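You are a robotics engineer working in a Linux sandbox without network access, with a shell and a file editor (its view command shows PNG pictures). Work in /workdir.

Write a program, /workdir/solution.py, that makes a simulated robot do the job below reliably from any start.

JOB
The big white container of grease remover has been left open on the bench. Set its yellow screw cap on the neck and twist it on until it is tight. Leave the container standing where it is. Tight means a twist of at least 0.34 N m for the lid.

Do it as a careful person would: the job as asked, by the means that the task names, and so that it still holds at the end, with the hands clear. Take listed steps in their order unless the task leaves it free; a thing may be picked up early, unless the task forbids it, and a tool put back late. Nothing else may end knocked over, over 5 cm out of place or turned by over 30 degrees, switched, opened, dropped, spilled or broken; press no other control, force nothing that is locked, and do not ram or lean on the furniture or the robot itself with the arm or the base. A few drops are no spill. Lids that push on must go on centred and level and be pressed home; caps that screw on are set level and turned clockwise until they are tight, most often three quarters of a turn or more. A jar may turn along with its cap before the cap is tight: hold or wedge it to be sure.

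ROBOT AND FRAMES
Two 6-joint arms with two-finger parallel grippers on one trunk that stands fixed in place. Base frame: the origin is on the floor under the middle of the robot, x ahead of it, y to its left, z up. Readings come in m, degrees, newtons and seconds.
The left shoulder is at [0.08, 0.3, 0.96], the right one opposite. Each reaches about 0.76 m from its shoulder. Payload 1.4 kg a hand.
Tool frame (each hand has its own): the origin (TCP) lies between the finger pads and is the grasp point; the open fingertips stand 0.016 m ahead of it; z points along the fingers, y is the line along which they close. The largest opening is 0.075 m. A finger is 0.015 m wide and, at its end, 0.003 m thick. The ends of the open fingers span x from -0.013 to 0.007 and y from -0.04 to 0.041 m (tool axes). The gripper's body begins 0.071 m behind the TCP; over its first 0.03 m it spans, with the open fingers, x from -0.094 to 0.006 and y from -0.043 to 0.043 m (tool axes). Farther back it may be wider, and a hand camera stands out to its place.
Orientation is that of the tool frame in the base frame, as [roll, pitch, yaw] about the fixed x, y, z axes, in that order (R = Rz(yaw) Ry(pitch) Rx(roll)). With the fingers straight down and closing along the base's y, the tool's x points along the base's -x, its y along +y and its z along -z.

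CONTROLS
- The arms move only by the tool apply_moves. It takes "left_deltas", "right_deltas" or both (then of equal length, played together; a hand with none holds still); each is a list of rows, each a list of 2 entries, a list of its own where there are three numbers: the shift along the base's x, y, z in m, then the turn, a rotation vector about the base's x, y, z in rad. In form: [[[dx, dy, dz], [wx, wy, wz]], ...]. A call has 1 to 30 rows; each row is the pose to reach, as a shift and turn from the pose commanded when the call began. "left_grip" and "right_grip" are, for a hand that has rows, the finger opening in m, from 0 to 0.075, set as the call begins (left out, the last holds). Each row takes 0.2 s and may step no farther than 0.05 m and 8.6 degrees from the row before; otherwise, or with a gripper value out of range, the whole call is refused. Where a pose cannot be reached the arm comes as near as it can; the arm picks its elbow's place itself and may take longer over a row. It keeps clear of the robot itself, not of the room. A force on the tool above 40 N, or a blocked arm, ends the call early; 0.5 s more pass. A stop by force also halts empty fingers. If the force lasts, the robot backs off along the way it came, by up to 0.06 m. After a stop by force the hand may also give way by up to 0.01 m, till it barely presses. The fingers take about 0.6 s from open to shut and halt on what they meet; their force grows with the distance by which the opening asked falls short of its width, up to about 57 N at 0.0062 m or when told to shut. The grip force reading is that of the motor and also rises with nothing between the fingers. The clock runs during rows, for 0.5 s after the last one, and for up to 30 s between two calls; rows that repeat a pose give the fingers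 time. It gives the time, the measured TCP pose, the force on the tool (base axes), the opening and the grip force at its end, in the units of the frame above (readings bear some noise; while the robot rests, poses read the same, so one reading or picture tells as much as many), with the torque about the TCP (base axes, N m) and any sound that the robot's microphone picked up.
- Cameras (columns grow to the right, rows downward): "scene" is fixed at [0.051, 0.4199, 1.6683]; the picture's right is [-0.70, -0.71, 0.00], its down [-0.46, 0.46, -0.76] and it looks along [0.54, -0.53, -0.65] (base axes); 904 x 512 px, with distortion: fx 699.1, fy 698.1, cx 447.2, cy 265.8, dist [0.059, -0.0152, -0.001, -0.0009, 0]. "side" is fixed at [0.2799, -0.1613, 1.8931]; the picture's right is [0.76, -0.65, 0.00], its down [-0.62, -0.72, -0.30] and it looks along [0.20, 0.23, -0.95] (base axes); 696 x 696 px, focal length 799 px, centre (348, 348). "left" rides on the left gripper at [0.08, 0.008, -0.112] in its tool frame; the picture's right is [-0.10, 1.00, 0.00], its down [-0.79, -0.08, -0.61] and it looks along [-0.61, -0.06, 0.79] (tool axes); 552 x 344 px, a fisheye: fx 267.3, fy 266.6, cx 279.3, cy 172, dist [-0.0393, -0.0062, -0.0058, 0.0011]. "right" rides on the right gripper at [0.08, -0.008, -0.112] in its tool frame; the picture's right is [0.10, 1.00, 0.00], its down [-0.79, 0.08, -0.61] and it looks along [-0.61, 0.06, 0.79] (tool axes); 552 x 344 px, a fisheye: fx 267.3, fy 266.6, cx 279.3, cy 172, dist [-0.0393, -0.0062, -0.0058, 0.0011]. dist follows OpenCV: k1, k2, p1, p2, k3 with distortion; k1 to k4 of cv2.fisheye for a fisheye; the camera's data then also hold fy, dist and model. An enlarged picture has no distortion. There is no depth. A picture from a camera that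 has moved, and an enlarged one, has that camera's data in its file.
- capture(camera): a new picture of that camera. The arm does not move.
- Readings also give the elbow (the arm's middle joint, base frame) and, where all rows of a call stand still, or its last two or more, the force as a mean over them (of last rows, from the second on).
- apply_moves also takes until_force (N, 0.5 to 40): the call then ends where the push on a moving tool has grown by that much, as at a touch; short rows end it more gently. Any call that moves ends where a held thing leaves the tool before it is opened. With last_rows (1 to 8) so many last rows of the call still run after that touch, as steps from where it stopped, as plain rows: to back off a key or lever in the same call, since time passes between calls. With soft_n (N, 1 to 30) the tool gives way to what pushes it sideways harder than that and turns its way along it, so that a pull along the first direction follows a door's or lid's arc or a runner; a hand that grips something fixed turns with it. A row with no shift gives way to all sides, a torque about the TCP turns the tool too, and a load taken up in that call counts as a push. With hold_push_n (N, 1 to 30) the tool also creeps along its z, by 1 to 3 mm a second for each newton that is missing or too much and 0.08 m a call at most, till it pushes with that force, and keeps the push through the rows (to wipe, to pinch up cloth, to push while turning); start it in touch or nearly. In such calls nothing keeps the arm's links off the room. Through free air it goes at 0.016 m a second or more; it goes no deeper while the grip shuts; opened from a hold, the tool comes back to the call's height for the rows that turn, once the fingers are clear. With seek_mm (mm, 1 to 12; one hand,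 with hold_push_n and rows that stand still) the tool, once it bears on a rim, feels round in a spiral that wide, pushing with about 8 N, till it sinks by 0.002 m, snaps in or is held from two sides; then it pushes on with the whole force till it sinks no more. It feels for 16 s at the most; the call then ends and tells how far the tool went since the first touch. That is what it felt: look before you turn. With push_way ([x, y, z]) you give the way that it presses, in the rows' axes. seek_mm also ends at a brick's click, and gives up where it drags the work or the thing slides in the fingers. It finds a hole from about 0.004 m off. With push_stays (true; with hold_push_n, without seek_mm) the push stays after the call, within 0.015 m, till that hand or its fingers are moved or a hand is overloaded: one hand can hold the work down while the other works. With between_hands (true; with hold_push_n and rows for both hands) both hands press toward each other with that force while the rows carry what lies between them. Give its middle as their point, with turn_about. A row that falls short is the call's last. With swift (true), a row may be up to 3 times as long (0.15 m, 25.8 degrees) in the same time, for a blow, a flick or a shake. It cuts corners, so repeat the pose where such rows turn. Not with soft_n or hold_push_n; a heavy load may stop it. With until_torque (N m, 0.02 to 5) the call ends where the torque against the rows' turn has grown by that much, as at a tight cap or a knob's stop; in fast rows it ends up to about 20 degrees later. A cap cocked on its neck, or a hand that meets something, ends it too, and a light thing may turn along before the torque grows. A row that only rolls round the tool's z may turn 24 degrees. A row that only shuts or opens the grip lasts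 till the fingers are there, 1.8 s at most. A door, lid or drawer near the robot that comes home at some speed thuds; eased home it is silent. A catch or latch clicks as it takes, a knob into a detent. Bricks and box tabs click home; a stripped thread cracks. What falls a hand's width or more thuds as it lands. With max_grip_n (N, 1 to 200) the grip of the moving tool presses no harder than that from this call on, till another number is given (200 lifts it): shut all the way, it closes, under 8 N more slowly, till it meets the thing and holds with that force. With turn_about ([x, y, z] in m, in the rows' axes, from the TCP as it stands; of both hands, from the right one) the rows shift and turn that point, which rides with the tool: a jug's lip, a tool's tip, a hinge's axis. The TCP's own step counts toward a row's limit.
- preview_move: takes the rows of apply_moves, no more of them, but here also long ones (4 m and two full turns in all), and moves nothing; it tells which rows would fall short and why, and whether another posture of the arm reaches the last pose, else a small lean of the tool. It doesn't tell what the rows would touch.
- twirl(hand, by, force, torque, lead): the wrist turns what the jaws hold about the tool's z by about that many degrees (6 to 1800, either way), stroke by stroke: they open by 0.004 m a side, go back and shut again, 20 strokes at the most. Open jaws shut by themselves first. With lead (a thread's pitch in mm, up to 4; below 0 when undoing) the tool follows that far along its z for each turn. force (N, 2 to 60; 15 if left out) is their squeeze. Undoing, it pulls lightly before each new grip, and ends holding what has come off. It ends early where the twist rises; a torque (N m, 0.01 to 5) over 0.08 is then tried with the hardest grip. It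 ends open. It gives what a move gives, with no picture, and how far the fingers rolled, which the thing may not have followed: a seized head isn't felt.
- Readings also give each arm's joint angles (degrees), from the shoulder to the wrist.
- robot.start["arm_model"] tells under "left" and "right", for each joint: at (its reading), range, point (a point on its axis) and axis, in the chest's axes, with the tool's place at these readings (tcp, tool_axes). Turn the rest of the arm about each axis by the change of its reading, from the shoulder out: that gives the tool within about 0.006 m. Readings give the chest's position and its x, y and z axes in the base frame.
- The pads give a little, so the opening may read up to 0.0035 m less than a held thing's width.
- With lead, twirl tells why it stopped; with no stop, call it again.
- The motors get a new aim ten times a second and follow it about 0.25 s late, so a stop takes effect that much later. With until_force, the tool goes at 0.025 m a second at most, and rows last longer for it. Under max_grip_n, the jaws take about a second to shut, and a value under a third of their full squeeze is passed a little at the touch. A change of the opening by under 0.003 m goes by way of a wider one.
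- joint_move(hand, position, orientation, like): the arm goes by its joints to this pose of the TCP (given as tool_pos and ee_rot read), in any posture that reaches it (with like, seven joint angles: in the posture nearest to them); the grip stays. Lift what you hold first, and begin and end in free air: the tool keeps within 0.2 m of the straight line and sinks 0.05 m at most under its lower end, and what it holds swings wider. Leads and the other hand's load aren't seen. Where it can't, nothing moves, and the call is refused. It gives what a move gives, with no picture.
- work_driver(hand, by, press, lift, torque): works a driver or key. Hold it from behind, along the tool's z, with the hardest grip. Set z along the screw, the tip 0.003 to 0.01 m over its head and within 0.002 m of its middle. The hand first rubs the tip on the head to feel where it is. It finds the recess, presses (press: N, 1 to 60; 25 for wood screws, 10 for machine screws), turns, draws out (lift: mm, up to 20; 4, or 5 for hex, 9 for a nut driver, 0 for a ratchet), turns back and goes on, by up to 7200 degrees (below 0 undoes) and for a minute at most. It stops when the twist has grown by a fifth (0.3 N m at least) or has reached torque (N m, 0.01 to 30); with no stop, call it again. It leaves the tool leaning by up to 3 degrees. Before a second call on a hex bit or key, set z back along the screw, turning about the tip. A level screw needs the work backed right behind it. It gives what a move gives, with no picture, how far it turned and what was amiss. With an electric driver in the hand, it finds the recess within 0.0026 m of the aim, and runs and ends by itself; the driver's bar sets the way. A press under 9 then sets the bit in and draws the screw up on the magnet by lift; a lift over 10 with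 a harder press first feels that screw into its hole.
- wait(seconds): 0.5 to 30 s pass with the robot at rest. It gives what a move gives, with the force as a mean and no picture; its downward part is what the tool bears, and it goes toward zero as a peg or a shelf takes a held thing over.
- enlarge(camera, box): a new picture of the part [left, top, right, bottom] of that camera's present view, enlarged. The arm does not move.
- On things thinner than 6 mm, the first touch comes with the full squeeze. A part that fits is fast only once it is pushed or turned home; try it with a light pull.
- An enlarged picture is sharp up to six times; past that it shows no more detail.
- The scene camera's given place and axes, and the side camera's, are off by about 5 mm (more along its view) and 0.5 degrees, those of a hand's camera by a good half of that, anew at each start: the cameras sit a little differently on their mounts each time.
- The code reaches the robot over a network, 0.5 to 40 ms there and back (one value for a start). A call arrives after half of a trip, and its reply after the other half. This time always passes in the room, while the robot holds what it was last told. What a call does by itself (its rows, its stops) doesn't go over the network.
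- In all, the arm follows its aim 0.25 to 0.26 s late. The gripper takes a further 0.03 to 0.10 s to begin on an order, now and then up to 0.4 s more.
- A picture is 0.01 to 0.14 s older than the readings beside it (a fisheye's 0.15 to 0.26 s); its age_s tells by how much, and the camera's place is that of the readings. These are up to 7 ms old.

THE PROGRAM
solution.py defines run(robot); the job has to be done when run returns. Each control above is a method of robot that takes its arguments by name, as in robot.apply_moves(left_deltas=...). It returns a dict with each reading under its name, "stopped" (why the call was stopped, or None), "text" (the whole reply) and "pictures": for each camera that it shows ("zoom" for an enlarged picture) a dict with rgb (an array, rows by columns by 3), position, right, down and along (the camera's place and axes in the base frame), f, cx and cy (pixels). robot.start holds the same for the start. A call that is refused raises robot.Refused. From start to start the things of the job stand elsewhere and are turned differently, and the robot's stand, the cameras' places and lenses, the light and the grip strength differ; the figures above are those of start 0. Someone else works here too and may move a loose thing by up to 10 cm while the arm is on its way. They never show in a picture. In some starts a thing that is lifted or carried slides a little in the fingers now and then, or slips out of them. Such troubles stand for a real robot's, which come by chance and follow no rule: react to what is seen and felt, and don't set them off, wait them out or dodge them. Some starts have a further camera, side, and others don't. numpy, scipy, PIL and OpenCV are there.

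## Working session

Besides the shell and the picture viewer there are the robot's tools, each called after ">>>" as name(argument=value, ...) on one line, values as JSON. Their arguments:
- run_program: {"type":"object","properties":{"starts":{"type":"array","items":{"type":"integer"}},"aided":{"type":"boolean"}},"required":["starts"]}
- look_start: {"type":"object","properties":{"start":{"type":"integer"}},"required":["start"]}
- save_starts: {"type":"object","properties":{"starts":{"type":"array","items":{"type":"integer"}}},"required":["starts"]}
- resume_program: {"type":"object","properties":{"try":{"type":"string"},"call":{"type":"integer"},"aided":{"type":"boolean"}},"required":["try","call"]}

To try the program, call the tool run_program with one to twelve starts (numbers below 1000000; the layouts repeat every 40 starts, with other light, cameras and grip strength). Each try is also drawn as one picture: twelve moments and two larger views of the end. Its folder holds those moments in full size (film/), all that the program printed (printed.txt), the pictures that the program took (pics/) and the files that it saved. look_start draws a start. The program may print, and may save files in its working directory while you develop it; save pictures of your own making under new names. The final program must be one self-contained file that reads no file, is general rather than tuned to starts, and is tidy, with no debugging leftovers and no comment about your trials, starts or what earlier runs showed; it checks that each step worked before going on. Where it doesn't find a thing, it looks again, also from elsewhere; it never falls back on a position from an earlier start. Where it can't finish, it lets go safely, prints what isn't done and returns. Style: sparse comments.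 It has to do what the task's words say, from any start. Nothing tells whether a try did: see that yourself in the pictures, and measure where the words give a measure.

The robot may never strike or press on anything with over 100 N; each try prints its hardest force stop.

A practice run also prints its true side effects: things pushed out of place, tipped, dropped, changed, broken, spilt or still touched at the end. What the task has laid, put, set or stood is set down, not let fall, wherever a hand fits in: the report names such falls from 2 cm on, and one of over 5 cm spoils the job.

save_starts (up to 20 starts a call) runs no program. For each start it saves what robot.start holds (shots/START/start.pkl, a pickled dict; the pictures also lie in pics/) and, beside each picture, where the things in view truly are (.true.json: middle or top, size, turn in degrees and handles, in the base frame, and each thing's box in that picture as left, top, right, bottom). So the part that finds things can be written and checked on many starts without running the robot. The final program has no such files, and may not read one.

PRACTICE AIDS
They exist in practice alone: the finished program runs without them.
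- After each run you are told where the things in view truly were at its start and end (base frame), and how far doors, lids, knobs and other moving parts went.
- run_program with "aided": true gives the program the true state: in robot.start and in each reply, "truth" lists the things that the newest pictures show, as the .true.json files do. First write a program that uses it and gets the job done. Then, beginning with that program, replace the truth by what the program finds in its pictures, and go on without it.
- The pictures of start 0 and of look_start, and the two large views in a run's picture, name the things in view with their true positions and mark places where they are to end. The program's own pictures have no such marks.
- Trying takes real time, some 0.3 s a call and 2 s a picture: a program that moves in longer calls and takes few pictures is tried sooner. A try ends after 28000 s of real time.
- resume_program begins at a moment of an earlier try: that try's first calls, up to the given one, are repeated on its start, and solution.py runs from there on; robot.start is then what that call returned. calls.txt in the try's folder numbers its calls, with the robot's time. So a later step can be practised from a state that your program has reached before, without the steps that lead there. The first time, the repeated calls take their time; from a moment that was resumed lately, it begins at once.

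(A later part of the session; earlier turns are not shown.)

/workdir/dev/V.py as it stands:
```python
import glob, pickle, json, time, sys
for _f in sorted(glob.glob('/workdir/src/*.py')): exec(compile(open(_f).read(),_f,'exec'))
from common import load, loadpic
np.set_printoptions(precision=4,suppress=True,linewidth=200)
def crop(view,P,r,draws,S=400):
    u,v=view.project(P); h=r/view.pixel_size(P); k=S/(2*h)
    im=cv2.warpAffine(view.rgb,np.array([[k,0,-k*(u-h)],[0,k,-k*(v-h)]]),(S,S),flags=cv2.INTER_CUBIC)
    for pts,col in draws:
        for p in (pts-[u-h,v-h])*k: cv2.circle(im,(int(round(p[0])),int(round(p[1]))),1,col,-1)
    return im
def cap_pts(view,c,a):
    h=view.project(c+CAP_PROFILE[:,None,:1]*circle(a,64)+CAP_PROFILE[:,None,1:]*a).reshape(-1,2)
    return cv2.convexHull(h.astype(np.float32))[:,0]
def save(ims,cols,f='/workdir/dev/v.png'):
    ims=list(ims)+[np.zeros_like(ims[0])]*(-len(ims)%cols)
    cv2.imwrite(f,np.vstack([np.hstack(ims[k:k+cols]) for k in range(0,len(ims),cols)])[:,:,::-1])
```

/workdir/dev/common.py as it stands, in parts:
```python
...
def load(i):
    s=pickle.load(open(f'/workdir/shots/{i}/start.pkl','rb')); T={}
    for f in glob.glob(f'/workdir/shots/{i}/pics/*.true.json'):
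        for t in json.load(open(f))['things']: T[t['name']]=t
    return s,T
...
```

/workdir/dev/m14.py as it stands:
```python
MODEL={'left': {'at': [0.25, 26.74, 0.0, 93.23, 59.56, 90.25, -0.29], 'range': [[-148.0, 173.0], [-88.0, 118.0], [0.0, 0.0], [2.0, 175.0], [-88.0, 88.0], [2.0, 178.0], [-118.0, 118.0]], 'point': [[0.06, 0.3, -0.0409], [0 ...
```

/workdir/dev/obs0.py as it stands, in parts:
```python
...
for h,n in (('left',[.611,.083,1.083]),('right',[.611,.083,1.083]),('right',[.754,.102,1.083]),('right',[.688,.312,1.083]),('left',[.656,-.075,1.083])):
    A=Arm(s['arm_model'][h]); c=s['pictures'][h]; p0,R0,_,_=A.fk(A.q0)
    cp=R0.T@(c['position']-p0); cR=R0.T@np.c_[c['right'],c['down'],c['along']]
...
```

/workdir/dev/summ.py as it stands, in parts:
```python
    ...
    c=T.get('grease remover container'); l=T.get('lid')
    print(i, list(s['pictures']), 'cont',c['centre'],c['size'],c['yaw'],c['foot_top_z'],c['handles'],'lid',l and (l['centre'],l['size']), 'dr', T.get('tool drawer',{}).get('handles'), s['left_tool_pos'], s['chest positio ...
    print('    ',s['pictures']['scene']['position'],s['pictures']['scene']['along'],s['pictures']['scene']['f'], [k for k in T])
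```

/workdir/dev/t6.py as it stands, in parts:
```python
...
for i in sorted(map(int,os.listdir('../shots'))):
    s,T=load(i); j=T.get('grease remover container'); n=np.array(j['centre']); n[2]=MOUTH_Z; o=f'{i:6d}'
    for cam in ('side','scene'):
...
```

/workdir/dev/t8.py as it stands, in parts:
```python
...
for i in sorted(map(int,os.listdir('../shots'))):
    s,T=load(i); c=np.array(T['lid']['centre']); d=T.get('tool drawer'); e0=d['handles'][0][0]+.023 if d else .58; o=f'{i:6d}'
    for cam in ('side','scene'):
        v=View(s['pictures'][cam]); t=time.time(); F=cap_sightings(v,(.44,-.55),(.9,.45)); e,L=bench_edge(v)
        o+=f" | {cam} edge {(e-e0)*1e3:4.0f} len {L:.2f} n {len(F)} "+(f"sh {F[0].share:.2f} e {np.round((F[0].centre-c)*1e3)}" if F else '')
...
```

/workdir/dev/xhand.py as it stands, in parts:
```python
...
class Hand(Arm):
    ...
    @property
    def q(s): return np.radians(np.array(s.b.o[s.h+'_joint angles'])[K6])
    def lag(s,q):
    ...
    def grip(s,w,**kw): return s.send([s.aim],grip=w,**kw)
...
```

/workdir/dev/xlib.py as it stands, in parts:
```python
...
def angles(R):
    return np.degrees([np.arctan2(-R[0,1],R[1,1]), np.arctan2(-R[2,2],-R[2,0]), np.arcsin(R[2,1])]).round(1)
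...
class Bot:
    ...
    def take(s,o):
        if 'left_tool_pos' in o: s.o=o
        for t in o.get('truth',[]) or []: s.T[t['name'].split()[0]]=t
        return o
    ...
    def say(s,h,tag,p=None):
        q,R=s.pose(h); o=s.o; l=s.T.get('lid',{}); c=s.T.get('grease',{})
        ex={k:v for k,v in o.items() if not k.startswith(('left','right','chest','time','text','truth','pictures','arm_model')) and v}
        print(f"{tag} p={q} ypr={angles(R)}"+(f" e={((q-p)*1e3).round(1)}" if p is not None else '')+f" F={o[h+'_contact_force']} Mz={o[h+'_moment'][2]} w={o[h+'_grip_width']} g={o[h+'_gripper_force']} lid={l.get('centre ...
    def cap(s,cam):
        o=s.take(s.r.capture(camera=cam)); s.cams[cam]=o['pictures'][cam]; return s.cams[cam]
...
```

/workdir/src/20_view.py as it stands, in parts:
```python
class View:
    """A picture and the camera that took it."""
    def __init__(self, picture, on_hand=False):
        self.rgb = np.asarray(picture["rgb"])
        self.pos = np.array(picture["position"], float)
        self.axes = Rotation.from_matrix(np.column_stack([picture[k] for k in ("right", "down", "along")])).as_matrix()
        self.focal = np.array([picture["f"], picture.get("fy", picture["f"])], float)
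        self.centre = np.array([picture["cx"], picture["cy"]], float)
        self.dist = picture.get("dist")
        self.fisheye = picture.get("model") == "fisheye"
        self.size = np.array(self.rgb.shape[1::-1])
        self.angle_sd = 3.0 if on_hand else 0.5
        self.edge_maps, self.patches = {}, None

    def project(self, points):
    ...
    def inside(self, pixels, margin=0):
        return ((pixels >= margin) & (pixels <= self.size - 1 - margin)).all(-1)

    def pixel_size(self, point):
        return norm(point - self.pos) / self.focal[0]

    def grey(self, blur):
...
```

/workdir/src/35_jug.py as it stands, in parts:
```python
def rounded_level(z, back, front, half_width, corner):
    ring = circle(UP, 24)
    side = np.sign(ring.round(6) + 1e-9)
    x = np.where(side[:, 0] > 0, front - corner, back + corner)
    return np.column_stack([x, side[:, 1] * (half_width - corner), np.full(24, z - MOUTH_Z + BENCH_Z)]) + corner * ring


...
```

View /workdir/dev/v.png

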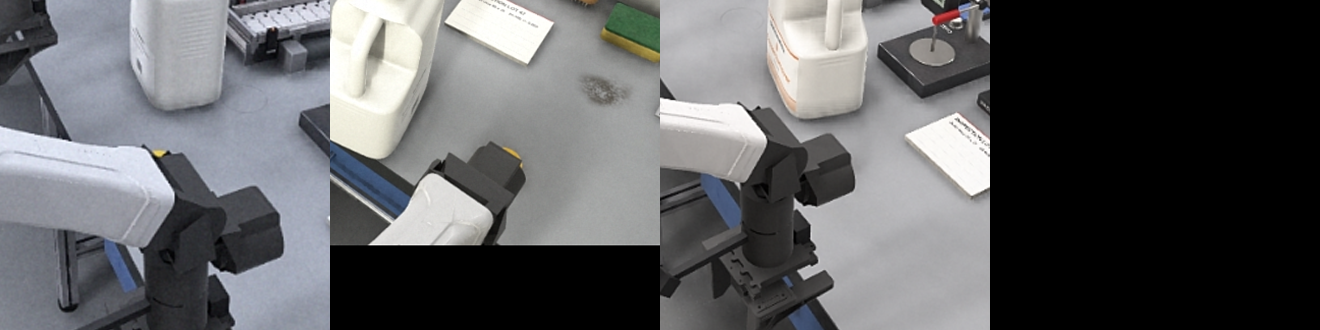

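```bash
cd /workdir; cat > src/10_base.py <<'EOF'
"""Screw the yellow cap onto the grease remover container.

The neck is too high and far for a grip from above, so the cap is held from the side. The hand
camera then hangs below the fingers, which is why the cap is first set down near the bench's edge.
The free hand's camera watches the neck while the cap is seated; it is then turned stroke by stroke.
"""
import cv2
import numpy as np
from scipy.ndimage import map_coordinates, maximum_filter
from scipy.optimize import least_squares
from scipy.spatial import ConvexHull
from scipy.spatial.transform import Rotation

UP = np.array([0.0, 0.0, 1.0])
BENCH_Z = 0.80
MOUTH_Z = BENCH_Z + 0.271
NECK_RADIUS = 0.021
CAP_RADIUS = 0.024
CAP_HEIGHT = 0.022
CAP_ON_BENCH = BENCH_Z + CAP_HEIGHT / 2
CAP_ON_THREAD = 0.023  # the cap's middle above the mouth where it first meets the thread
CAP_SEATED = 0.007  # and where it has slid down over it
WIDE_OPEN = 0.075
GRIP_FORCE = 45
TIGHT = 0.34


class Trouble(Exception):
    """The job cannot go on."""


class Setback(Exception):
    """A step went wrong; it is worth looking again and starting over."""


def norm(v):
    return np.linalg.norm(v, axis=-1)


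def unit(v):
    return v / (norm(v)[..., None] + 1e-12)


def rot(vector):
    return Rotation.from_rotvec(vector).as_matrix()


def rotvec(matrix):
    return Rotation.from_matrix(matrix.reshape(-1, 3, 3)).as_rotvec().reshape(matrix.shape[:-1])


def turn_between(a, b):
    axis = np.cross(a, b)
    return rot(unit(axis) * np.arctan2(norm(axis), a @ b))


def angle_between(a, b):
    return np.degrees(np.arctan2(norm(np.cross(a, b)), a @ b))


def heading(degrees):
    angle = np.radians(degrees)
    return np.stack([np.cos(angle), np.sin(angle), np.zeros_like(angle)], -1)


def bearing(vector):
    return np.degrees(np.arctan2(vector[..., 1], vector[..., 0]))


def tool_axes(yaw, pitch):
    """Fingers along the heading yaw, dipped by pitch, closing level, camera below."""
    yaw, dip = np.broadcast_arrays(yaw, np.radians(pitch))
    z = heading(yaw) * np.cos(dip)[..., None] - UP * np.sin(dip)[..., None]
    y = heading(yaw + 90)
    return np.stack([np.cross(y, z), y, z], -1)


def grid(*values):
    return [column.ravel() for column in np.meshgrid(*values, indexing="ij")]


def circle(axis, count):
    u = unit(np.cross(axis, [0.0, 1.0, 0.0] if abs(axis[1]) < 0.9 else [1.0, 0.0, 0.0]))
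    a = np.linspace(0, 2 * np.pi, count, endpoint=False)[:, None]
    return np.cos(a) * u + np.sin(a) * np.cross(axis, u)


def tipped(axis, lean):
    """The axis leant by two small angles."""
    return unit(axis + lean @ circle(axis, 4)[:2])


EOF
python - <<'EOF'
s=open('/workdir/src/20_view.py').read()
s=s.replace('''        return norm(point - self.pos) / self.focal[0]
''','''        uv = self.project(point + 0.001 * circle(unit(point - self.pos), 4))
        return 0.004 / max(norm(uv[:2] - uv[2:]).sum(), 0.4)
''')
open('/workdir/src/20_view.py','w').write(s)
EOF
cat > src/50_arm.py <<'EOF'
class Body:
    """The robot and its latest readings."""

    def __init__(self, robot):
        self.robot, self.readings = robot, robot.start
        self.fixed = [name for name in ("side", "scene") if name in robot.start["pictures"]]
        self.latest = {}
        self.still = True

    def move(self, **arguments):
        self.readings, self.still = self.robot.apply_moves(**arguments), False
        self.dev(arguments)  # DEV
        return self.readings

    def pause(self):
        self.readings, self.still = self.robot.wait(seconds=0.5), True
        self.dev()  # DEV

    def look(self, camera):
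        if not self.still and camera not in self.fixed:
            self.pause()
        self.latest[camera] = View(self.robot.capture(camera=camera)["pictures"][camera], camera not in self.fixed)
        return self.latest[camera]

    def zoom(self, camera, point, radius):
        """An enlarged picture round a point, for a camera that has not moved since its last look."""
        view = self.latest[camera]
        middle = view.project(point)
        if not view.inside(middle, 10):
            return None
        if not self.still:
            self.pause()
        half = max(radius / view.pixel_size(point), 24)
        box = np.r_[np.maximum(middle - half, 0), np.minimum(middle + half, view.size)]
        reply = self.robot.enlarge(camera=camera, box=[int(side) for side in box])
        return View(reply["pictures"]["zoom"], camera not in self.fixed)


JOINTS = [0, 1, 3, 4, 5, 6]
# Balls (x, y, z, radius in the tool frame) round the open fingers, the camera and the gripper's body.
FINGER_BALLS = [[x, y * side, z, r] for side in (1, -1)
                for x, y, z, r in ([-0.003, 0.036, 0.008, 0.008], [-0.008, 0.036, -0.015, 0.011], [-0.018, 0.034, -0.045, 0.016])]
CAMERA_BALLS = [[0.085, 0, -0.118, 0.018], [0.055, 0, -0.118, 0.008], [0.03, 0, -0.118, 0.008]]
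PALM_BALLS = [[x, y, -0.09, 0.022] for x in (-0.018, -0.072) for y in (-0.026, 0.026)] + [[-0.043, 0, -0.135, 0.042]]
HAND_BALLS = np.array(FINGER_BALLS + CAMERA_BALLS + PALM_BALLS)
BALL_RADII = np.r_[HAND_BALLS[:, 3], [0.045] * 9]
BEHIND_FINGERS = np.arange(len(BALL_RADII)) >= len(FINGER_BALLS)


class Arm:
    """One arm's kinematics, and moves that allow for the friction in its soft joints."""

    def __init__(self, body, side):
        start = body.robot.start
        model = start["arm_model"][side]
        chest, frame = np.array(start["chest position"]), np.array(start["chest axes"])
        self.body, self.side = body, side
        self.zero = np.radians(model["at"])[JOINTS]
        self.range = np.radians(model["range"])[JOINTS]
        self.limits = self.range + np.radians([3, -3])
        self.limits[2, 0] = np.radians(21)
        self.points = np.array(model["point"])[JOINTS] @ frame + chest
        self.axes = unit(np.array(model["axis"])[JOINTS] @ frame)
        self.tcp = np.array(model["tcp"]) @ frame + chest
        self.tool = Rotation.from_matrix((np.array(model["tool_axes"]) @ frame).T).as_matrix()
        self.rest = self.aim = self.posture()
        self.bias = np.radians([0, 0.1, 0.08, 0.03, 0, 0])
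        place, axes = self.pose()
        camera = View(start["pictures"][side])
        self.lens, self.lens_axes = (camera.pos - place) @ axes, axes.T @ camera.axes

    def reading(self, name):
        return np.array(self.body.readings[f"{self.side}_{name}"], float)

    def pose(self):
        return self.reading("tool_pos"), Rotation.from_euler("xyz", self.reading("ee_rot"), degrees=True).as_matrix()

    def posture(self):
        return self.solve(*self.pose(), np.radians(self.reading("joint angles"))[JOINTS], self.range)[0]

    def holds_cap(self):
        return abs(self.reading("grip_width") - 2 * CAP_RADIUS + 0.002) < 0.005 and self.reading("gripper_force") > 8

    def facing(self, point):
        return bearing(point - self.points[0])

    def forward(self, q):
        """TCP, tool axes, joint points and joint axes, for one posture or many."""
        turn, shift = np.eye(3) + np.zeros(q.shape[:-1] + (1, 1)), 0.0
        points, axes = [], []
        for point, axis, angle in zip(self.points, self.axes, np.moveaxis(q - self.zero, -1, 0)):
            points.append(turn @ point + shift)
            axes.append(turn @ axis)
            cross, angle = np.cross(np.eye(3), axis), np.asarray(angle)[..., None, None]
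            turn = turn @ (np.eye(3) + np.sin(angle) * cross + (1 - np.cos(angle)) * (cross @ cross))
            shift = points[-1] - turn @ point
        return turn @ self.tcp + shift, turn @ self.tool, np.stack(points, -2), np.stack(axes, -2)

    def solve(self, place, axes, seed=np.radians([0, 40, 75, 0, 90, 0]), limits=None):
        """Postures for tool poses, and whether each is reached."""
        low, high = (self.limits if limits is None else limits).T
        q = seed + np.zeros(np.broadcast_shapes(place.shape[:-1], axes.shape[:-2]) + (1,))
        for _ in range(30):
            tcp, tool, points, ways = self.forward(q)
            miss = np.concatenate([place - tcp, 0.2 * rotvec(axes @ np.swapaxes(tool, -1, -2))], -1)
            if norm(miss).max() < 2e-5:
                break
            rates = np.concatenate([np.cross(ways, tcp[..., None, :] - points), 0.2 * ways], -1)
            step = np.linalg.solve(rates @ np.swapaxes(rates, -1, -2) + 1e-5 * np.eye(6), rates @ miss[..., None])[..., 0]
            q = np.clip(q + step * 0.35 / np.maximum(np.abs(step).max(-1, keepdims=True), 0.35), low, high)
        return q, norm(miss) < 0.001

    def balls(self, q):
        tcp, tool, points, _ = self.forward(q)
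        hand = tcp[..., None, :] + HAND_BALLS[:, :3] @ np.swapaxes(tool, -1, -2)
        chain = points[..., [1, 2, 2, 2, 2, 3, 4, 4, 1], :], points[..., [2, 3, 3, 3, 3, 4, 5, 5, 2], :]
        share = np.array([0.75, 0, 0.25, 0.5, 0.75, 0, 0, 0.7, 0.4])[:, None]
        return np.concatenate([hand, chain[0] * (1 - share) + chain[1] * share], -2)

    def slack(self, q):
        lever = norm((self.forward(q)[0] - self.points[1])[:2])
        return np.radians([0.17, 0.15 + 1.03 * lever, 0.46, 0.28, 0.26, 0.26])

    def send(self, aims, **options):
        rows, last = [], self.aim
        for aim in aims:
            places, axes = self.forward(np.array([last, aim]))[:2]
            count = int(max(norm(places[1] - places[0]) / 0.042, norm(rotvec(axes[1] @ axes[0].T)) / np.radians(7.8))) + 1
            rows += list(np.linspace(last, aim, count + 1)[1:])
            last = aim
        for first in range(0, len(rows), 30):
            part = rows[first:first + 30]
            places, axes = self.forward(np.array([self.aim] + part))[:2]
            deltas = np.stack([places[1:] - places[0], rotvec(axes[1:] @ axes[0].T)], 1)
            reply = self.body.move(**{f"{self.side}_deltas": deltas.tolist()}, **options)
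            self.aim = part[-1]
            if reply["stopped"]:
                self.aim = self.posture()
                raise Setback(reply["stopped"])

    def follow(self, path):
        """Lead the joints through these postures, aiming past each by the slack that friction leaves."""
        last, aim, aims = self.posture(), self.aim, []
        for q in path:
            slack = self.slack(q)
            way = np.clip((q - last) / np.radians(0.12), -1, 1)
            aim = q - self.bias + slack * way + (1 - np.abs(way)) * np.clip(aim + self.bias - q, -slack, slack)
            aims.append(aim)
            last = q
        self.send(aims)

    def swing(self, path):
        """A long move through free air; where it ends tells how the joints hang."""
        self.follow(path)
        self.bias = self.bias + 0.6 * (self.posture() - path[-1])

    def line(self, poses, step=0.02, turn=5.0):
        """Postures along straight lines from here through the poses, and whether all are reached."""
        place, axes = self.pose()
        places, turns = [], []
        for goal, goal_axes in poses:
            spin = rotvec(goal_axes @ axes.T)
            count = int(max(norm(goal - place) / step, np.degrees(norm(spin)) / turn)) + 1
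            shares = np.linspace(0, 1, count + 1)[1:, None]
            places.append(place + shares * (goal - place))
            turns.append(rot(shares * spin) @ axes)
            place, axes = goal, goal_axes
        path, reached = self.solve(np.vstack(places), np.vstack(turns), self.posture())
        return path, reached.all()

    def glide(self, *poses, step=0.02, turn=5.0, settle=0):
        path, reached = self.line(poses, step, turn)
        if not reached:
            raise Setback(f"a pose is out of the {self.side} arm's reach")
        self.follow(path)
        for _ in range(settle):
            if norm(self.pose()[0] - poses[-1][0]) > 0.002:
                self.follow(path[-1:])

    def open(self):
        self.send([self.aim], **{f"{self.side}_grip": WIDE_OPEN})

    def shut(self):
        self.send([self.aim], **{f"{self.side}_grip": 0.0}, max_grip_n=GRIP_FORCE)


EOF
cat > src/60_room.py <<'EOF'
JUG_FACES = [ConvexHull(part).equations for part in
             JUG_PARTS[:3] + [np.vstack([rounded_level(z, -0.022, 0.022, 0.022, 0.022) for z in (0.25, 0.285)])]]


def corner_gap(*outside):
    outside = np.stack(outside, -1)
    return norm(np.maximum(outside, 0)) + np.minimum(outside.max(-1), 0)


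class Room:
    """Where the bench's edge, the container and the cap were last seen."""

    def __init__(self):
        self.edge, self.mouth, self.yaw, self.cap = 0.44, None, 0.0, None

    def bench_gap(self, balls, radii=BALL_RADII):
        """Free space from the bench, its drawer's handle, the gear to its sides and the robot's trunk."""
        x, y, z = np.moveaxis(balls - BENCH_Z * UP, -1, 0)
        ahead = self.edge - x
        return np.min([corner_gap(ahead, z), corner_gap(ahead - 0.033, z + 0.087),
                       corner_gap(ahead + 0.08, 0.4 - np.abs(y), z - 0.14), corner_gap(x - 0.1, np.abs(y) - 0.16)], 0) - radii

    def jug_gap(self, balls, radii=BALL_RADII):
        if self.mouth is None:
            return (corner_gap(self.edge - balls[..., 0], balls[..., 2] - MOUTH_Z - 0.02) - radii).min(-1)
        local = (balls - self.mouth) @ rot(UP * np.radians(self.yaw))
        gaps = corner_gap(norm(local[..., :2]) - 0.105, local[..., 2] - 0.015)
        close = gaps < 0.1
        gaps[close] = np.min([(local[close] @ faces[:, :3].T + faces[:, 3]).max(-1) for faces in JUG_FACES], 0)
        return (gaps - radii).min(-1)

    def gap(self, balls, others):
        return np.min([self.bench_gap(balls).min(-1), self.jug_gap(balls), arm_gap(balls, others)], 0)


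def arm_gap(balls, others):
    """Free space between postures' balls and those of the other arm in one posture or several."""
    others = others.reshape(-1, 3)
    apart = np.sqrt(np.maximum((balls**2).sum(-1)[..., None] + (others**2).sum(-1) - 2 * balls @ others.T, 0))
    return (apart - BALL_RADII[:, None] - np.resize(BALL_RADII, len(others))).min((-1, -2)) - 0.01


def joint_line(arm, start, goal):
    places = arm.forward(np.array([start, goal]))[0]
    count = int(max(np.abs(goal - start).max() / np.radians(5), norm(places[1] - places[0]) / 0.03)) + 2
    return np.linspace(start, goal, count + 1)[1:]


def free_route(room, arm, goal, others):
    """Postures from here to a goal that keep clear of everything, by way of one more if need be."""
    start = arm.posture()
    ends = room.gap(arm.balls(np.array([start, goal])), others)
    rng = np.random.default_rng(0)
    drawn_back = (start + goal) / 2 + np.radians([0, -25, 20, 0, 0, 0])
    vias = np.clip(drawn_back + rng.normal(size=(250, 6)) * np.radians([20, 20, 22, 25, 20, 15]), *arm.limits.T)
    vias = vias[np.argsort(norm(vias - start) + norm(vias - goal))]
    for margin in (0.04, 0.02):
        for via in [(start + goal) / 2, *vias]:
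            path = np.vstack([joint_line(arm, start, via), joint_line(arm, via, goal)])
            leeway = np.minimum(ends[0] + 0.03 * norm(path - start), ends[1] + 0.03 * norm(path - goal)) - 0.004
            if (room.gap(arm.balls(path), others) > np.minimum(margin, leeway)).all():
                return path
    raise Setback(f"the {arm.side} arm finds no free way")


EOF
cat > src/70_plan.py <<'EOF'
CAP_AHEAD = 0.002  # of the TCP, when gripped
BACK_FROM_EDGE = 0.056


def grip_pose(centre, yaw, pitch, back=0.0, up=0.0):
    """The tool's pose for a cap at this centre, drawn back and raised from it."""
    lift = np.where(np.asarray(pitch) > 20, 0.005, 0.0)[..., None]
    return centre - (back + CAP_AHEAD) * heading(yaw) + (up + lift) * UP, tool_axes(yaw, pitch)


def viewing_pose(centre, yaw, pitch, near=False):
    """A pose from which the hand's own camera sees the cap on the bench ahead of the fingers."""
    pitch = np.maximum(pitch, np.minimum(pitch + 15, 28))
    return grip_pose(centre, yaw, pitch, *((0.02, 0.035) if near else (0.05, 0.07)))


def grip_merit(room, arm, centre, yaw, pitch):
    """How much room the hand has to grip a cap on the bench in each of these ways; -inf for too little."""
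    poses = [grip_pose(centre, yaw, pitch), grip_pose(centre, yaw, pitch, back=-0.006),
             grip_pose(centre, yaw, pitch, 0.02, 0.05), viewing_pose(centre, yaw, pitch)]
    q, reached = arm.solve(*map(np.stack, zip(*poses)))
    balls = arm.balls(q)
    jug = room.jug_gap(balls).min(0)
    bench = room.bench_gap(balls[[0, 2, 3]])[..., BEHIND_FINGERS].min((0, -1))
    level = np.broadcast_to(pitch, jug.shape) < 20
    bench = np.where(level, room.bench_gap(balls[0])[..., len(FINGER_BALLS):len(FINGER_BALLS) + 3].min(-1) - 0.012, bench)
    bend = np.degrees(q[0, :, 2] - arm.limits[2, 0])
    merit = (2 * np.minimum(jug, 0.035) + 2 * np.minimum(bench, 0.014) + 0.0006 * np.minimum(bend, 20)
             - 0.0002 * np.abs(yaw - arm.facing(centre)))
    return np.where(reached.all(0) & (jug > 0.004) & (bench > np.where(level, 0.0, -0.012)), merit, -np.inf)


def best_grips(room, arm, centres, pitches):
    """For each centre the merit, yaw and pitch of the best grip."""
    index, swivel, pitch = grid(np.arange(len(centres)), np.arange(-48, 49, 8), pitches)
    yaw = arm.facing(centres[index]) + swivel
    merit = grip_merit(room, arm, centres[index], yaw, pitch).reshape(len(centres), -1)
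    best = merit.argmax(1) + merit.shape[1] * np.arange(len(centres))
    return merit.max(1), yaw[best], pitch[best]


def edge_spots(room):
    ys = np.arange(-0.33, 0.26, 0.03)
    spots = np.column_stack([np.full(len(ys), room.edge + BACK_FROM_EDGE), ys, np.full(len(ys), CAP_ON_BENCH)])
    return spots[room.jug_gap(spots[:, None] + 0.01 * UP, CAP_RADIUS) > 0.025]


def widest_stroke(room, arm, centre, pitch, spare):
    """The first and last yaw of the widest clockwise stroke on a cap at this centre."""
    facing = arm.facing(centre)
    yaws = facing + np.arange(-30, 30.1, 2.5)
    q, reached = arm.solve(*grip_pose(centre + spare * heading(facing), yaws, pitch))
    good = np.r_[False, reached, False]
    runs = np.flatnonzero(good[1:] != good[:-1]).reshape(-1, 2)
    if not len(runs):
        return facing, facing
    first, end = runs[np.argmax(runs[:, 1] - runs[:, 0])]
    return yaws[end - 1], yaws[first]


def capping_pitches(room, arm):
    """The pitches at which this arm can seat and turn the cap, the best first, and its widest stroke."""
    facing = arm.facing(room.mouth)
    width = max(np.subtract(*widest_stroke(room, arm, room.mouth + CAP_SEATED * UP, pitch, 0.006)) for pitch in (1, 8))
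    pitches = np.array([8, 5, 11, 2, 14])
    ranked = []
    for spare, extra in ((0.012, 5), (0.005, 2), (0.0, 0)):
        hover = room.mouth + spare * heading(facing) + (CAP_ON_THREAD + 0.02) * UP
        ranked += [pitch for pitch in pitches[arm.solve(*grip_pose(hover, facing, pitches + extra))[1]] if pitch not in ranked]
    return ranked, width


def level_route(room, arm, start, goal, others):
    """Postures that carry the held cap from one pose to another, level and over the bench."""
    (a, a_axes), (b, b_axes) = start, goal
    x, y, z = grid(np.arange(room.edge + 0.05, 0.78, 0.035), np.arange(-0.35, 0.36, 0.035), [max(a[2], b[2])])
    vias = np.vstack([(a + b) / 2, np.column_stack([x, y, z])])
    cost = norm(vias - a) + norm(vias - b) + (vias[:, 2] > 1.0) * np.maximum(room.edge + 0.13 - vias[:, 0], 0)
    swivels = [bearing(axes[:, 1]) - 90 - arm.facing(place) for place, axes in (start, goal)]
    pitches = [np.degrees(np.arctan2(-axes[2, 2], -axes[2, 0])) for axes in (a_axes, b_axes)]
    ends = room.jug_gap(arm.balls(arm.solve(np.array([a, b]), np.array([a_axes, b_axes]))[0]))
    for margin in (0.03, 0.012):
        for via in vias[np.argsort(cost)][:50]:
            places = np.vstack([np.linspace(u, v, int(norm(v - u) / 0.022) + 2)[1:] for u, v in ((a, via), (via, b))])
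            share = np.linspace(0, 1, len(places) + 1)[1:]
            axes = tool_axes(arm.facing(places) + np.interp(share, [0, 1], swivels), np.interp(share, [0, 1], pitches))
            path, reached = arm.solve(places, axes)
            balls = arm.balls(path)
            leeway = np.minimum(ends[0] + 0.1 * norm(places - a), ends[1] + 0.1 * norm(places - b)) - 0.005
            if (reached.all() and (room.jug_gap(balls) > np.minimum(margin, leeway)).all()
                    and room.bench_gap(balls).min() > 0.004 and arm_gap(balls, others).min() > 0):
                return path
    raise Setback(f"the {arm.side} arm finds no way to carry the cap")


def watching_postures(room, arm, yaw, others, eyes):
    """Postures from which this arm's camera sees the neck from beside the other hand, the best first."""
    round_by, rise, distance, roll = grid([60, 80, 100, 120], [26, 34, 42], [0.27, 0.33, 0.4], np.arange(0, 360, 24))
    outward = heading(yaw + 180 + (round_by if arm.side == "right" else -round_by))
    sight = -(outward * np.cos(np.radians(rise))[:, None] + UP * np.sin(np.radians(rise))[:, None])
    level = unit(np.cross(sight, UP))
    sight_axes = rot(sight * np.radians(roll)[:, None]) @ np.stack([level, np.cross(sight, level), sight], -1)
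    axes = sight_axes @ rot([np.radians(-17), 0, 0]) @ arm.lens_axes.T
    places = room.mouth + 0.02 * UP - sight * distance[:, None] - axes @ arm.lens
    q, reached = arm.solve(places, axes)
    q, cost = q[reached], (np.abs(round_by - 100) / 25 + np.abs(rise - 34) / 12 + distance / 0.1)[reached]
    balls = arm.balls(q)
    cost += norm(q - arm.rest) / 2 + 30 * np.maximum(0.07 - room.gap(balls, others), 0)
    for eye in eyes:
        cost += 2.0 * ((norm(np.cross(balls - room.mouth, unit(eye - room.mouth))) - BALL_RADII).min(-1) < 0.04)
    free = room.gap(balls, others) > 0.025
    return q[free][np.argsort(cost[free])]


EOF
cat > dev/t9.py <<'EOF'
from V import *
class R: pass
Body.dev=lambda *a:None
for i in map(int,sys.argv[1:]) if len(sys.argv)>1 else range(40):
    s,T=load(i); r=R(); r.start=s; b=Body(r); A={k:Arm(b,k) for k in ('left','right')}; t=time.time()
    room=Room(); d=T.get('tool drawer'); room.edge=d['handles'][0][0]+.023 if d else .58; j=T['grease remover container']
    room.mouth=np.r_[j['centre'][:2],MOUTH_Z]; room.yaw=j['yaw']; room.cap=np.array(T['lid']['centre'])
    o=f'{i:2d}'; P={k:capping_pitches(room,a) for k,a in A.items()}; o+=' '+str({k:([int(x) for x in p],float(round(w))) for k,(p,w) in P.items()})
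    k=max(P,key=lambda k:P[k][1]); a=A[k]; ph=P[k][0][0]; other=A['left' if k=='right' else 'right']
    m,y,_=best_grips(room,a,room.cap[None],[ph]); o+=f' direct {m[0]:.3f}'
    for kk,aa in A.items():
        m,y,p=best_grips(room,aa,room.cap[None],[55,50,45,40,35,31]); o+=f' {kk[0]} {m[0]:.3f} {y[0]-aa.facing(room.cap):.0f} {p[0]}'
    S=edge_spots(room); m,y,_=best_grips(room,a,S,[ph]); n=(m-.05*norm(S-room.cap)).argmax(); o+=f' spot {S[n,1]:.2f} {m[n]:.3f} {y[n]:.0f}'
    try:
        path=level_route(room,a,grip_pose(S[n],y[n],ph,up=.11),grip_pose(room.mouth,a.facing(room.mouth),ph,up=.07),other.balls(other.rest)); o+=f' route {len(path)}'
        W=watching_postures(room,other,a.facing(room.mouth),a.balls(path[::3]),[s['pictures']['side']['position']]); o+=f' watch {len(W)} {np.degrees(W[0]).round()}'
        o+=f' {len(free_route(room,other,W[0],a.balls(a.rest)))}'
    except (Setback,IndexError) as e: o+=' '+str(e)
    print(o,round(time.time()-t,1))
EOF
cd dev; python t9.py
```

```text
 0 {'left': ([8, 5, 11, 2, 14], 60.0), 'right': ([8, 5, 2, 11, 14], 60.0)} direct 0.050 l 0.075 48 35 r 0.102 40 45 spot -0.06 0.108 19 route 18 watch 81 [ 12.  18.  50.  67.  70. -88.] 20 0.6
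 1 {'left': ([8, 5, 11, 2, 14], 60.0), 'right': ([], 0.0)} direct 0.043 l 0.090 48 45 r 0.071 0 31 spot 0.12 0.110 -19 route 17 index 0 is out of bounds for axis 0 with size 0 0.6
 2 {'left': ([8, 5, 11, 2, 14], 60.0), 'right': ([], 0.0)} direct 0.108 l 0.107 0 31 r 0.110 0 55 spot -0.15 0.107 -22 route 18 watch 1 [ 22.  13.  67.  37.  75. -96.] 22 0.6
 3 {'left': ([8, 5, 11, 2, 14], 60.0), 'right': ([], 0.0)} direct 0.078 l 0.110 0 55 r 0.110 0 50 spot 0.06 0.108 -19 route 17 watch 1 [  44.   25.   65.   18.   98. -108.] 24 0.5
 4 {'left': ([5, 2, 8], 60.0), 'right': ([], 0.0)} direct -inf l -inf -48 55 r 0.110 0 45 spot -0.09 0.104 -5 route 18 watch 1 [ 20.  33.  36.  48.  70. -99.] 22 0.6
 5 {'left': ([2, 5], 50.0), 'right': ([], 0.0)} direct -inf l 0.104 32 45 r 0.107 -16 40 spot 0.03 0.093 -3 the left arm finds no way to carry the cap 1.9
 6 {'left': ([8, 5, 11, 2, 14], 60.0), 'right': ([2, 5], 50.0)} direct -inf l -inf -48 55 r 0.110 0 50 spot -0.06 0.107 -21 route 17 watch 8 [  12.   29.   42.   56.   48. -115.] 26 0.5
 7 {'left': ([8, 5, 11, 2, 14], 60.0), 'right': ([8, 5, 11, 2, 14], 60.0)} direct 0.070 l 0.075 16 31 r 0.109 0 45 spot -0.18 0.105 -21 route 19 index 0 is out of bounds for axis 0 with size 0 0.7
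 8 {'left': ([8, 5, 11, 2, 14], 60.0), 'right': ([2, 8, 5, 11], 60.0)} direct -inf l -inf -48 55 r 0.099 0 40 spot -0.06 0.093 3 route 17 watch 82 [-16.  40.  53.  71.  15.  93.] 21 0.5
 9 {'left': ([8, 5, 11, 2, 14], 60.0), 'right': ([8, 5, 11, 2, 14], 60.0)} direct -inf l -inf -48 55 r 0.110 0 55 spot 0.12 0.110 -19 route 17 watch 62 [  15.   14.   70.   44.   66. -109.] 24 0.5
10 {'left': ([8, 5, 11, 2, 14], 60.0), 'right': ([], 0.0)} direct 0.077 l 0.110 0 45 r 0.110 0 50 spot -0.00 0.108 -22 route 18 watch 2 [ 26.  25.  49.  43.  73. -97.] 22 0.6
11 {'left': ([8, 5, 11, 2, 14], 60.0), 'right': ([], 0.0)} direct 0.078 l 0.110 0 50 r 0.110 0 40 spot 0.06 0.108 -17 route 18 watch 2 [ 39.  24.  52.  41.  76. -96.] 22 0.5
12 {'left': ([2, 5, 8], 60.0), 'right': ([8, 5, 11, 2, 14], 60.0)} direct -inf l -inf -48 55 r 0.110 0 50 spot 0.09 0.094 -4 route 17 watch 49 [  11.   19.   62.   47.   64. -112.] 26 0.6
13 {'left': ([8, 5, 11, 2, 14], 60.0), 'right': ([8, 5, 11, 2, 14], 60.0)} direct -inf l -inf -48 55 r 0.110 0 55 spot -0.21 0.105 -20 route 18 watch 18 [  5.  11.  51.  71.  55. -94.] 22 0.5
14 {'left': ([8, 5, 11, 2, 14], 60.0), 'right': ([8, 5, 11, 2, 14], 60.0)} direct 0.105 l 0.110 0 55 r 0.110 0 55 spot -0.09 0.105 -23 route 19 watch 3 [  10.   10.   69.   47.   50. -113.] 26 0.4
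15 {'left': ([8, 5, 2, 11, 14], 60.0), 'right': ([2, 8, 5, 11], 60.0)} direct -inf l -inf -48 55 r 0.107 16 45 spot -0.15 0.105 -17 route 18 watch 1 [-9. 39. 46. 52. 15. 95.] 22 0.7
16 {'left': ([8, 5, 11, 2, 14], 60.0), 'right': ([2], 45.0)} direct -inf l -inf -48 55 r 0.110 0 45 spot -0.09 0.107 -21 route 17 watch 7 [ 31.  25.  34.  64.  84. -97.] 22 0.4
17 {'left': ([8, 5, 11, 2, 14], 60.0), 'right': ([8, 5, 11, 2, 14], 60.0)} direct -inf l -inf -48 55 r 0.100 48 45 spot -0.21 0.105 -20 route 17 watch 14 [  10.   13.   61.   55.   61. -114.] 26 0.8
18 {'left': ([2, 5], 55.0), 'right': ([], 0.0)} direct -inf l -inf -48 55 r 0.110 0 45 spot -0.06 0.091 -2 route 17 watch 3 [ 19.  32.  38.  47.  70. -99.] 22 0.6
19 {'left': ([5, 2, 8, 11, 14], 60.0), 'right': ([5, 2, 8], 60.0)} direct -inf l -inf -48 55 r 0.110 0 50 spot -0.15 0.100 -14 route 16 watch 10 [  10.   29.   50.   46.   52. -112.] 26 0.7
20 {'left': ([5, 2, 8, 11], 60.0), 'right': ([], 0.0)} direct -inf l -inf -48 55 r 0.074 0 35 spot -0.12 0.104 -7 route 18 watch 1 [ 20.  17.  61.  39.  73. -97.] 22 0.6
21 {'left': ([8, 5, 2, 11, 14], 60.0), 'right': ([8, 5, 11, 2, 14], 60.0)} direct -inf l -inf -48 55 r 0.110 0 55 spot -0.21 0.105 -20 route 17 watch 5 [-13.  37.  35.  81.  22.  84.] 20 1.4
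22 {'left': ([5, 2, 8, 11, 14], 60.0), 'right': ([], 0.0)} direct -inf l 0.108 8 35 r 0.110 0 55 spot -0.09 0.104 -5 route 18 watch 1 [ 22.  31.  41.  46.  71. -98.] 22 0.5
23 {'left': ([2, 8, 5, 11], 60.0), 'right': ([], 0.0)} direct -inf l -inf -48 55 r 0.070 0 35 spot -0.06 0.091 -2 route 18 watch 1 [ 19.  19.  59.  40.  73. -98.] 22 0.6
24 {'left': ([8, 5, 11, 2, 14], 60.0), 'right': ([5, 2, 8, 11, 14], 60.0)} direct -inf l 0.048 48 31 r 0.077 48 45 spot -0.06 0.107 -21 route 17 watch 10 [  16.   12.   67.   46.   52. -112.] 26 0.5
25 {'left': ([8, 5, 11, 2, 14], 60.0), 'right': ([2, 5], 50.0)} direct 0.078 l 0.105 24 55 r 0.110 0 55 spot 0.03 0.107 -14 route 18 watch 5 [  23.   24.   50.   51.   51. -112.] 26 0.5
26 {'left': ([8, 5, 11, 2, 14], 60.0), 'right': ([], 0.0)} direct 0.078 l 0.110 0 45 r 0.110 0 45 spot -0.00 0.108 -22 route 18 index 0 is out of bounds for axis 0 with size 0 0.5
27 {'left': ([8, 5, 11, 2, 14], 60.0), 'right': ([], 0.0)} direct 0.077 l 0.110 0 55 r 0.110 0 55 spot 0.03 0.108 -22 route 18 watch 2 [ 37.  22.  55.  40.  76. -96.] 22 0.5
28 {'left': ([2, 5], 55.0), 'right': ([], 0.0)} direct -inf l -inf -48 55 r 0.110 0 40 spot -0.09 0.091 -2 route 16 watch 2 [ 18.  24.  52.  42.  71. -98.] 22 0.6
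29 {'left': ([8, 5, 11, 2, 14], 60.0), 'right': ([5, 2, 8], 60.0)} direct -inf l -inf -48 55 r 0.095 0 40 spot -0.15 0.107 -22 route 18 watch 3 [ 27.  20.  42.  62.  83. -97.] 22 0.7
30 {'left': ([8, 5, 11, 2, 14], 60.0), 'right': ([], 0.0)} direct 0.078 l 0.110 0 50 r 0.110 0 45 spot -0.00 0.108 -22 route 19 watch 2 [ 35.  24.  52.  41.  75. -96.] 22 0.5
31 {'left': ([8, 5, 11, 2, 14], 60.0), 'right': ([], 0.0)} direct 0.107 l 0.110 0 55 r 0.110 0 55 spot -0.09 0.105 -23 route 18 watch 2 [  18.   44.   24.   56.   53. -111.] 26 0.5
32 {'left': ([8, 5, 2, 11, 14], 60.0), 'right': ([], 0.0)} direct 0.076 l 0.108 8 35 r 0.110 0 55 spot -0.09 0.107 -21 route 17 watch 3 [ 21.  18.  59.  40.  73. -97.] 22 0.5
33 {'left': ([8, 5, 11, 2, 14], 60.0), 'right': ([5, 2, 8, 11, 14], 60.0)} direct -inf l -inf -48 55 r 0.110 0 45 spot -0.12 0.106 -23 route 18 watch 4 [   7.   16.   60.   50.   48. -115.] 26 0.5
34 {'left': ([8, 5, 11, 2, 14], 60.0), 'right': ([2, 5], 55.0)} direct -inf l -inf -48 55 r 0.110 0 45 spot -0.09 0.107 -18 route 19 index 0 is out of bounds for axis 0 with size 0 0.7
35 {'left': ([5, 2, 8, 11, 14], 60.0), 'right': ([], 0.0)} direct -inf l -inf -48 55 r 0.110 0 55 spot -0.15 0.103 -9 route 17 watch 1 [ 19.  13.  66.  38.  74. -97.] 22 0.5
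36 {'left': ([8, 5, 11, 2, 14], 60.0), 'right': ([], 0.0)} direct 0.079 l 0.110 0 55 r 0.108 -8 35 spot 0.09 0.110 -22 route 17 index 0 is out of bounds for axis 0 with size 0 0.6
37 {'left': ([8, 5, 11, 2, 14], 60.0), 'right': ([], 0.0)} direct 0.078 l 0.110 0 50 r 0.110 0 40 spot 0.03 0.108 -19 route 18 index 0 is out of bounds for axis 0 with size 0 0.5
38 {'left': ([2, 8, 5, 11], 60.0), 'right': ([], 0.0)} direct -inf l 0.108 8 35 r 0.110 0 55 spot -0.09 0.091 -5 route 19 index 0 is out of bounds for axis 0 with size 0 0.6
39 {'left': ([8, 5, 11, 2, 14], 60.0), 'right': ([8, 5, 2, 11, 14], 60.0)} direct -inf l -inf -48 55 r 0.110 0 55 spot -0.15 0.110 17 route 18 watch 76 [ 13.  24.  41.  70.  70. -89.] 20 0.4
```

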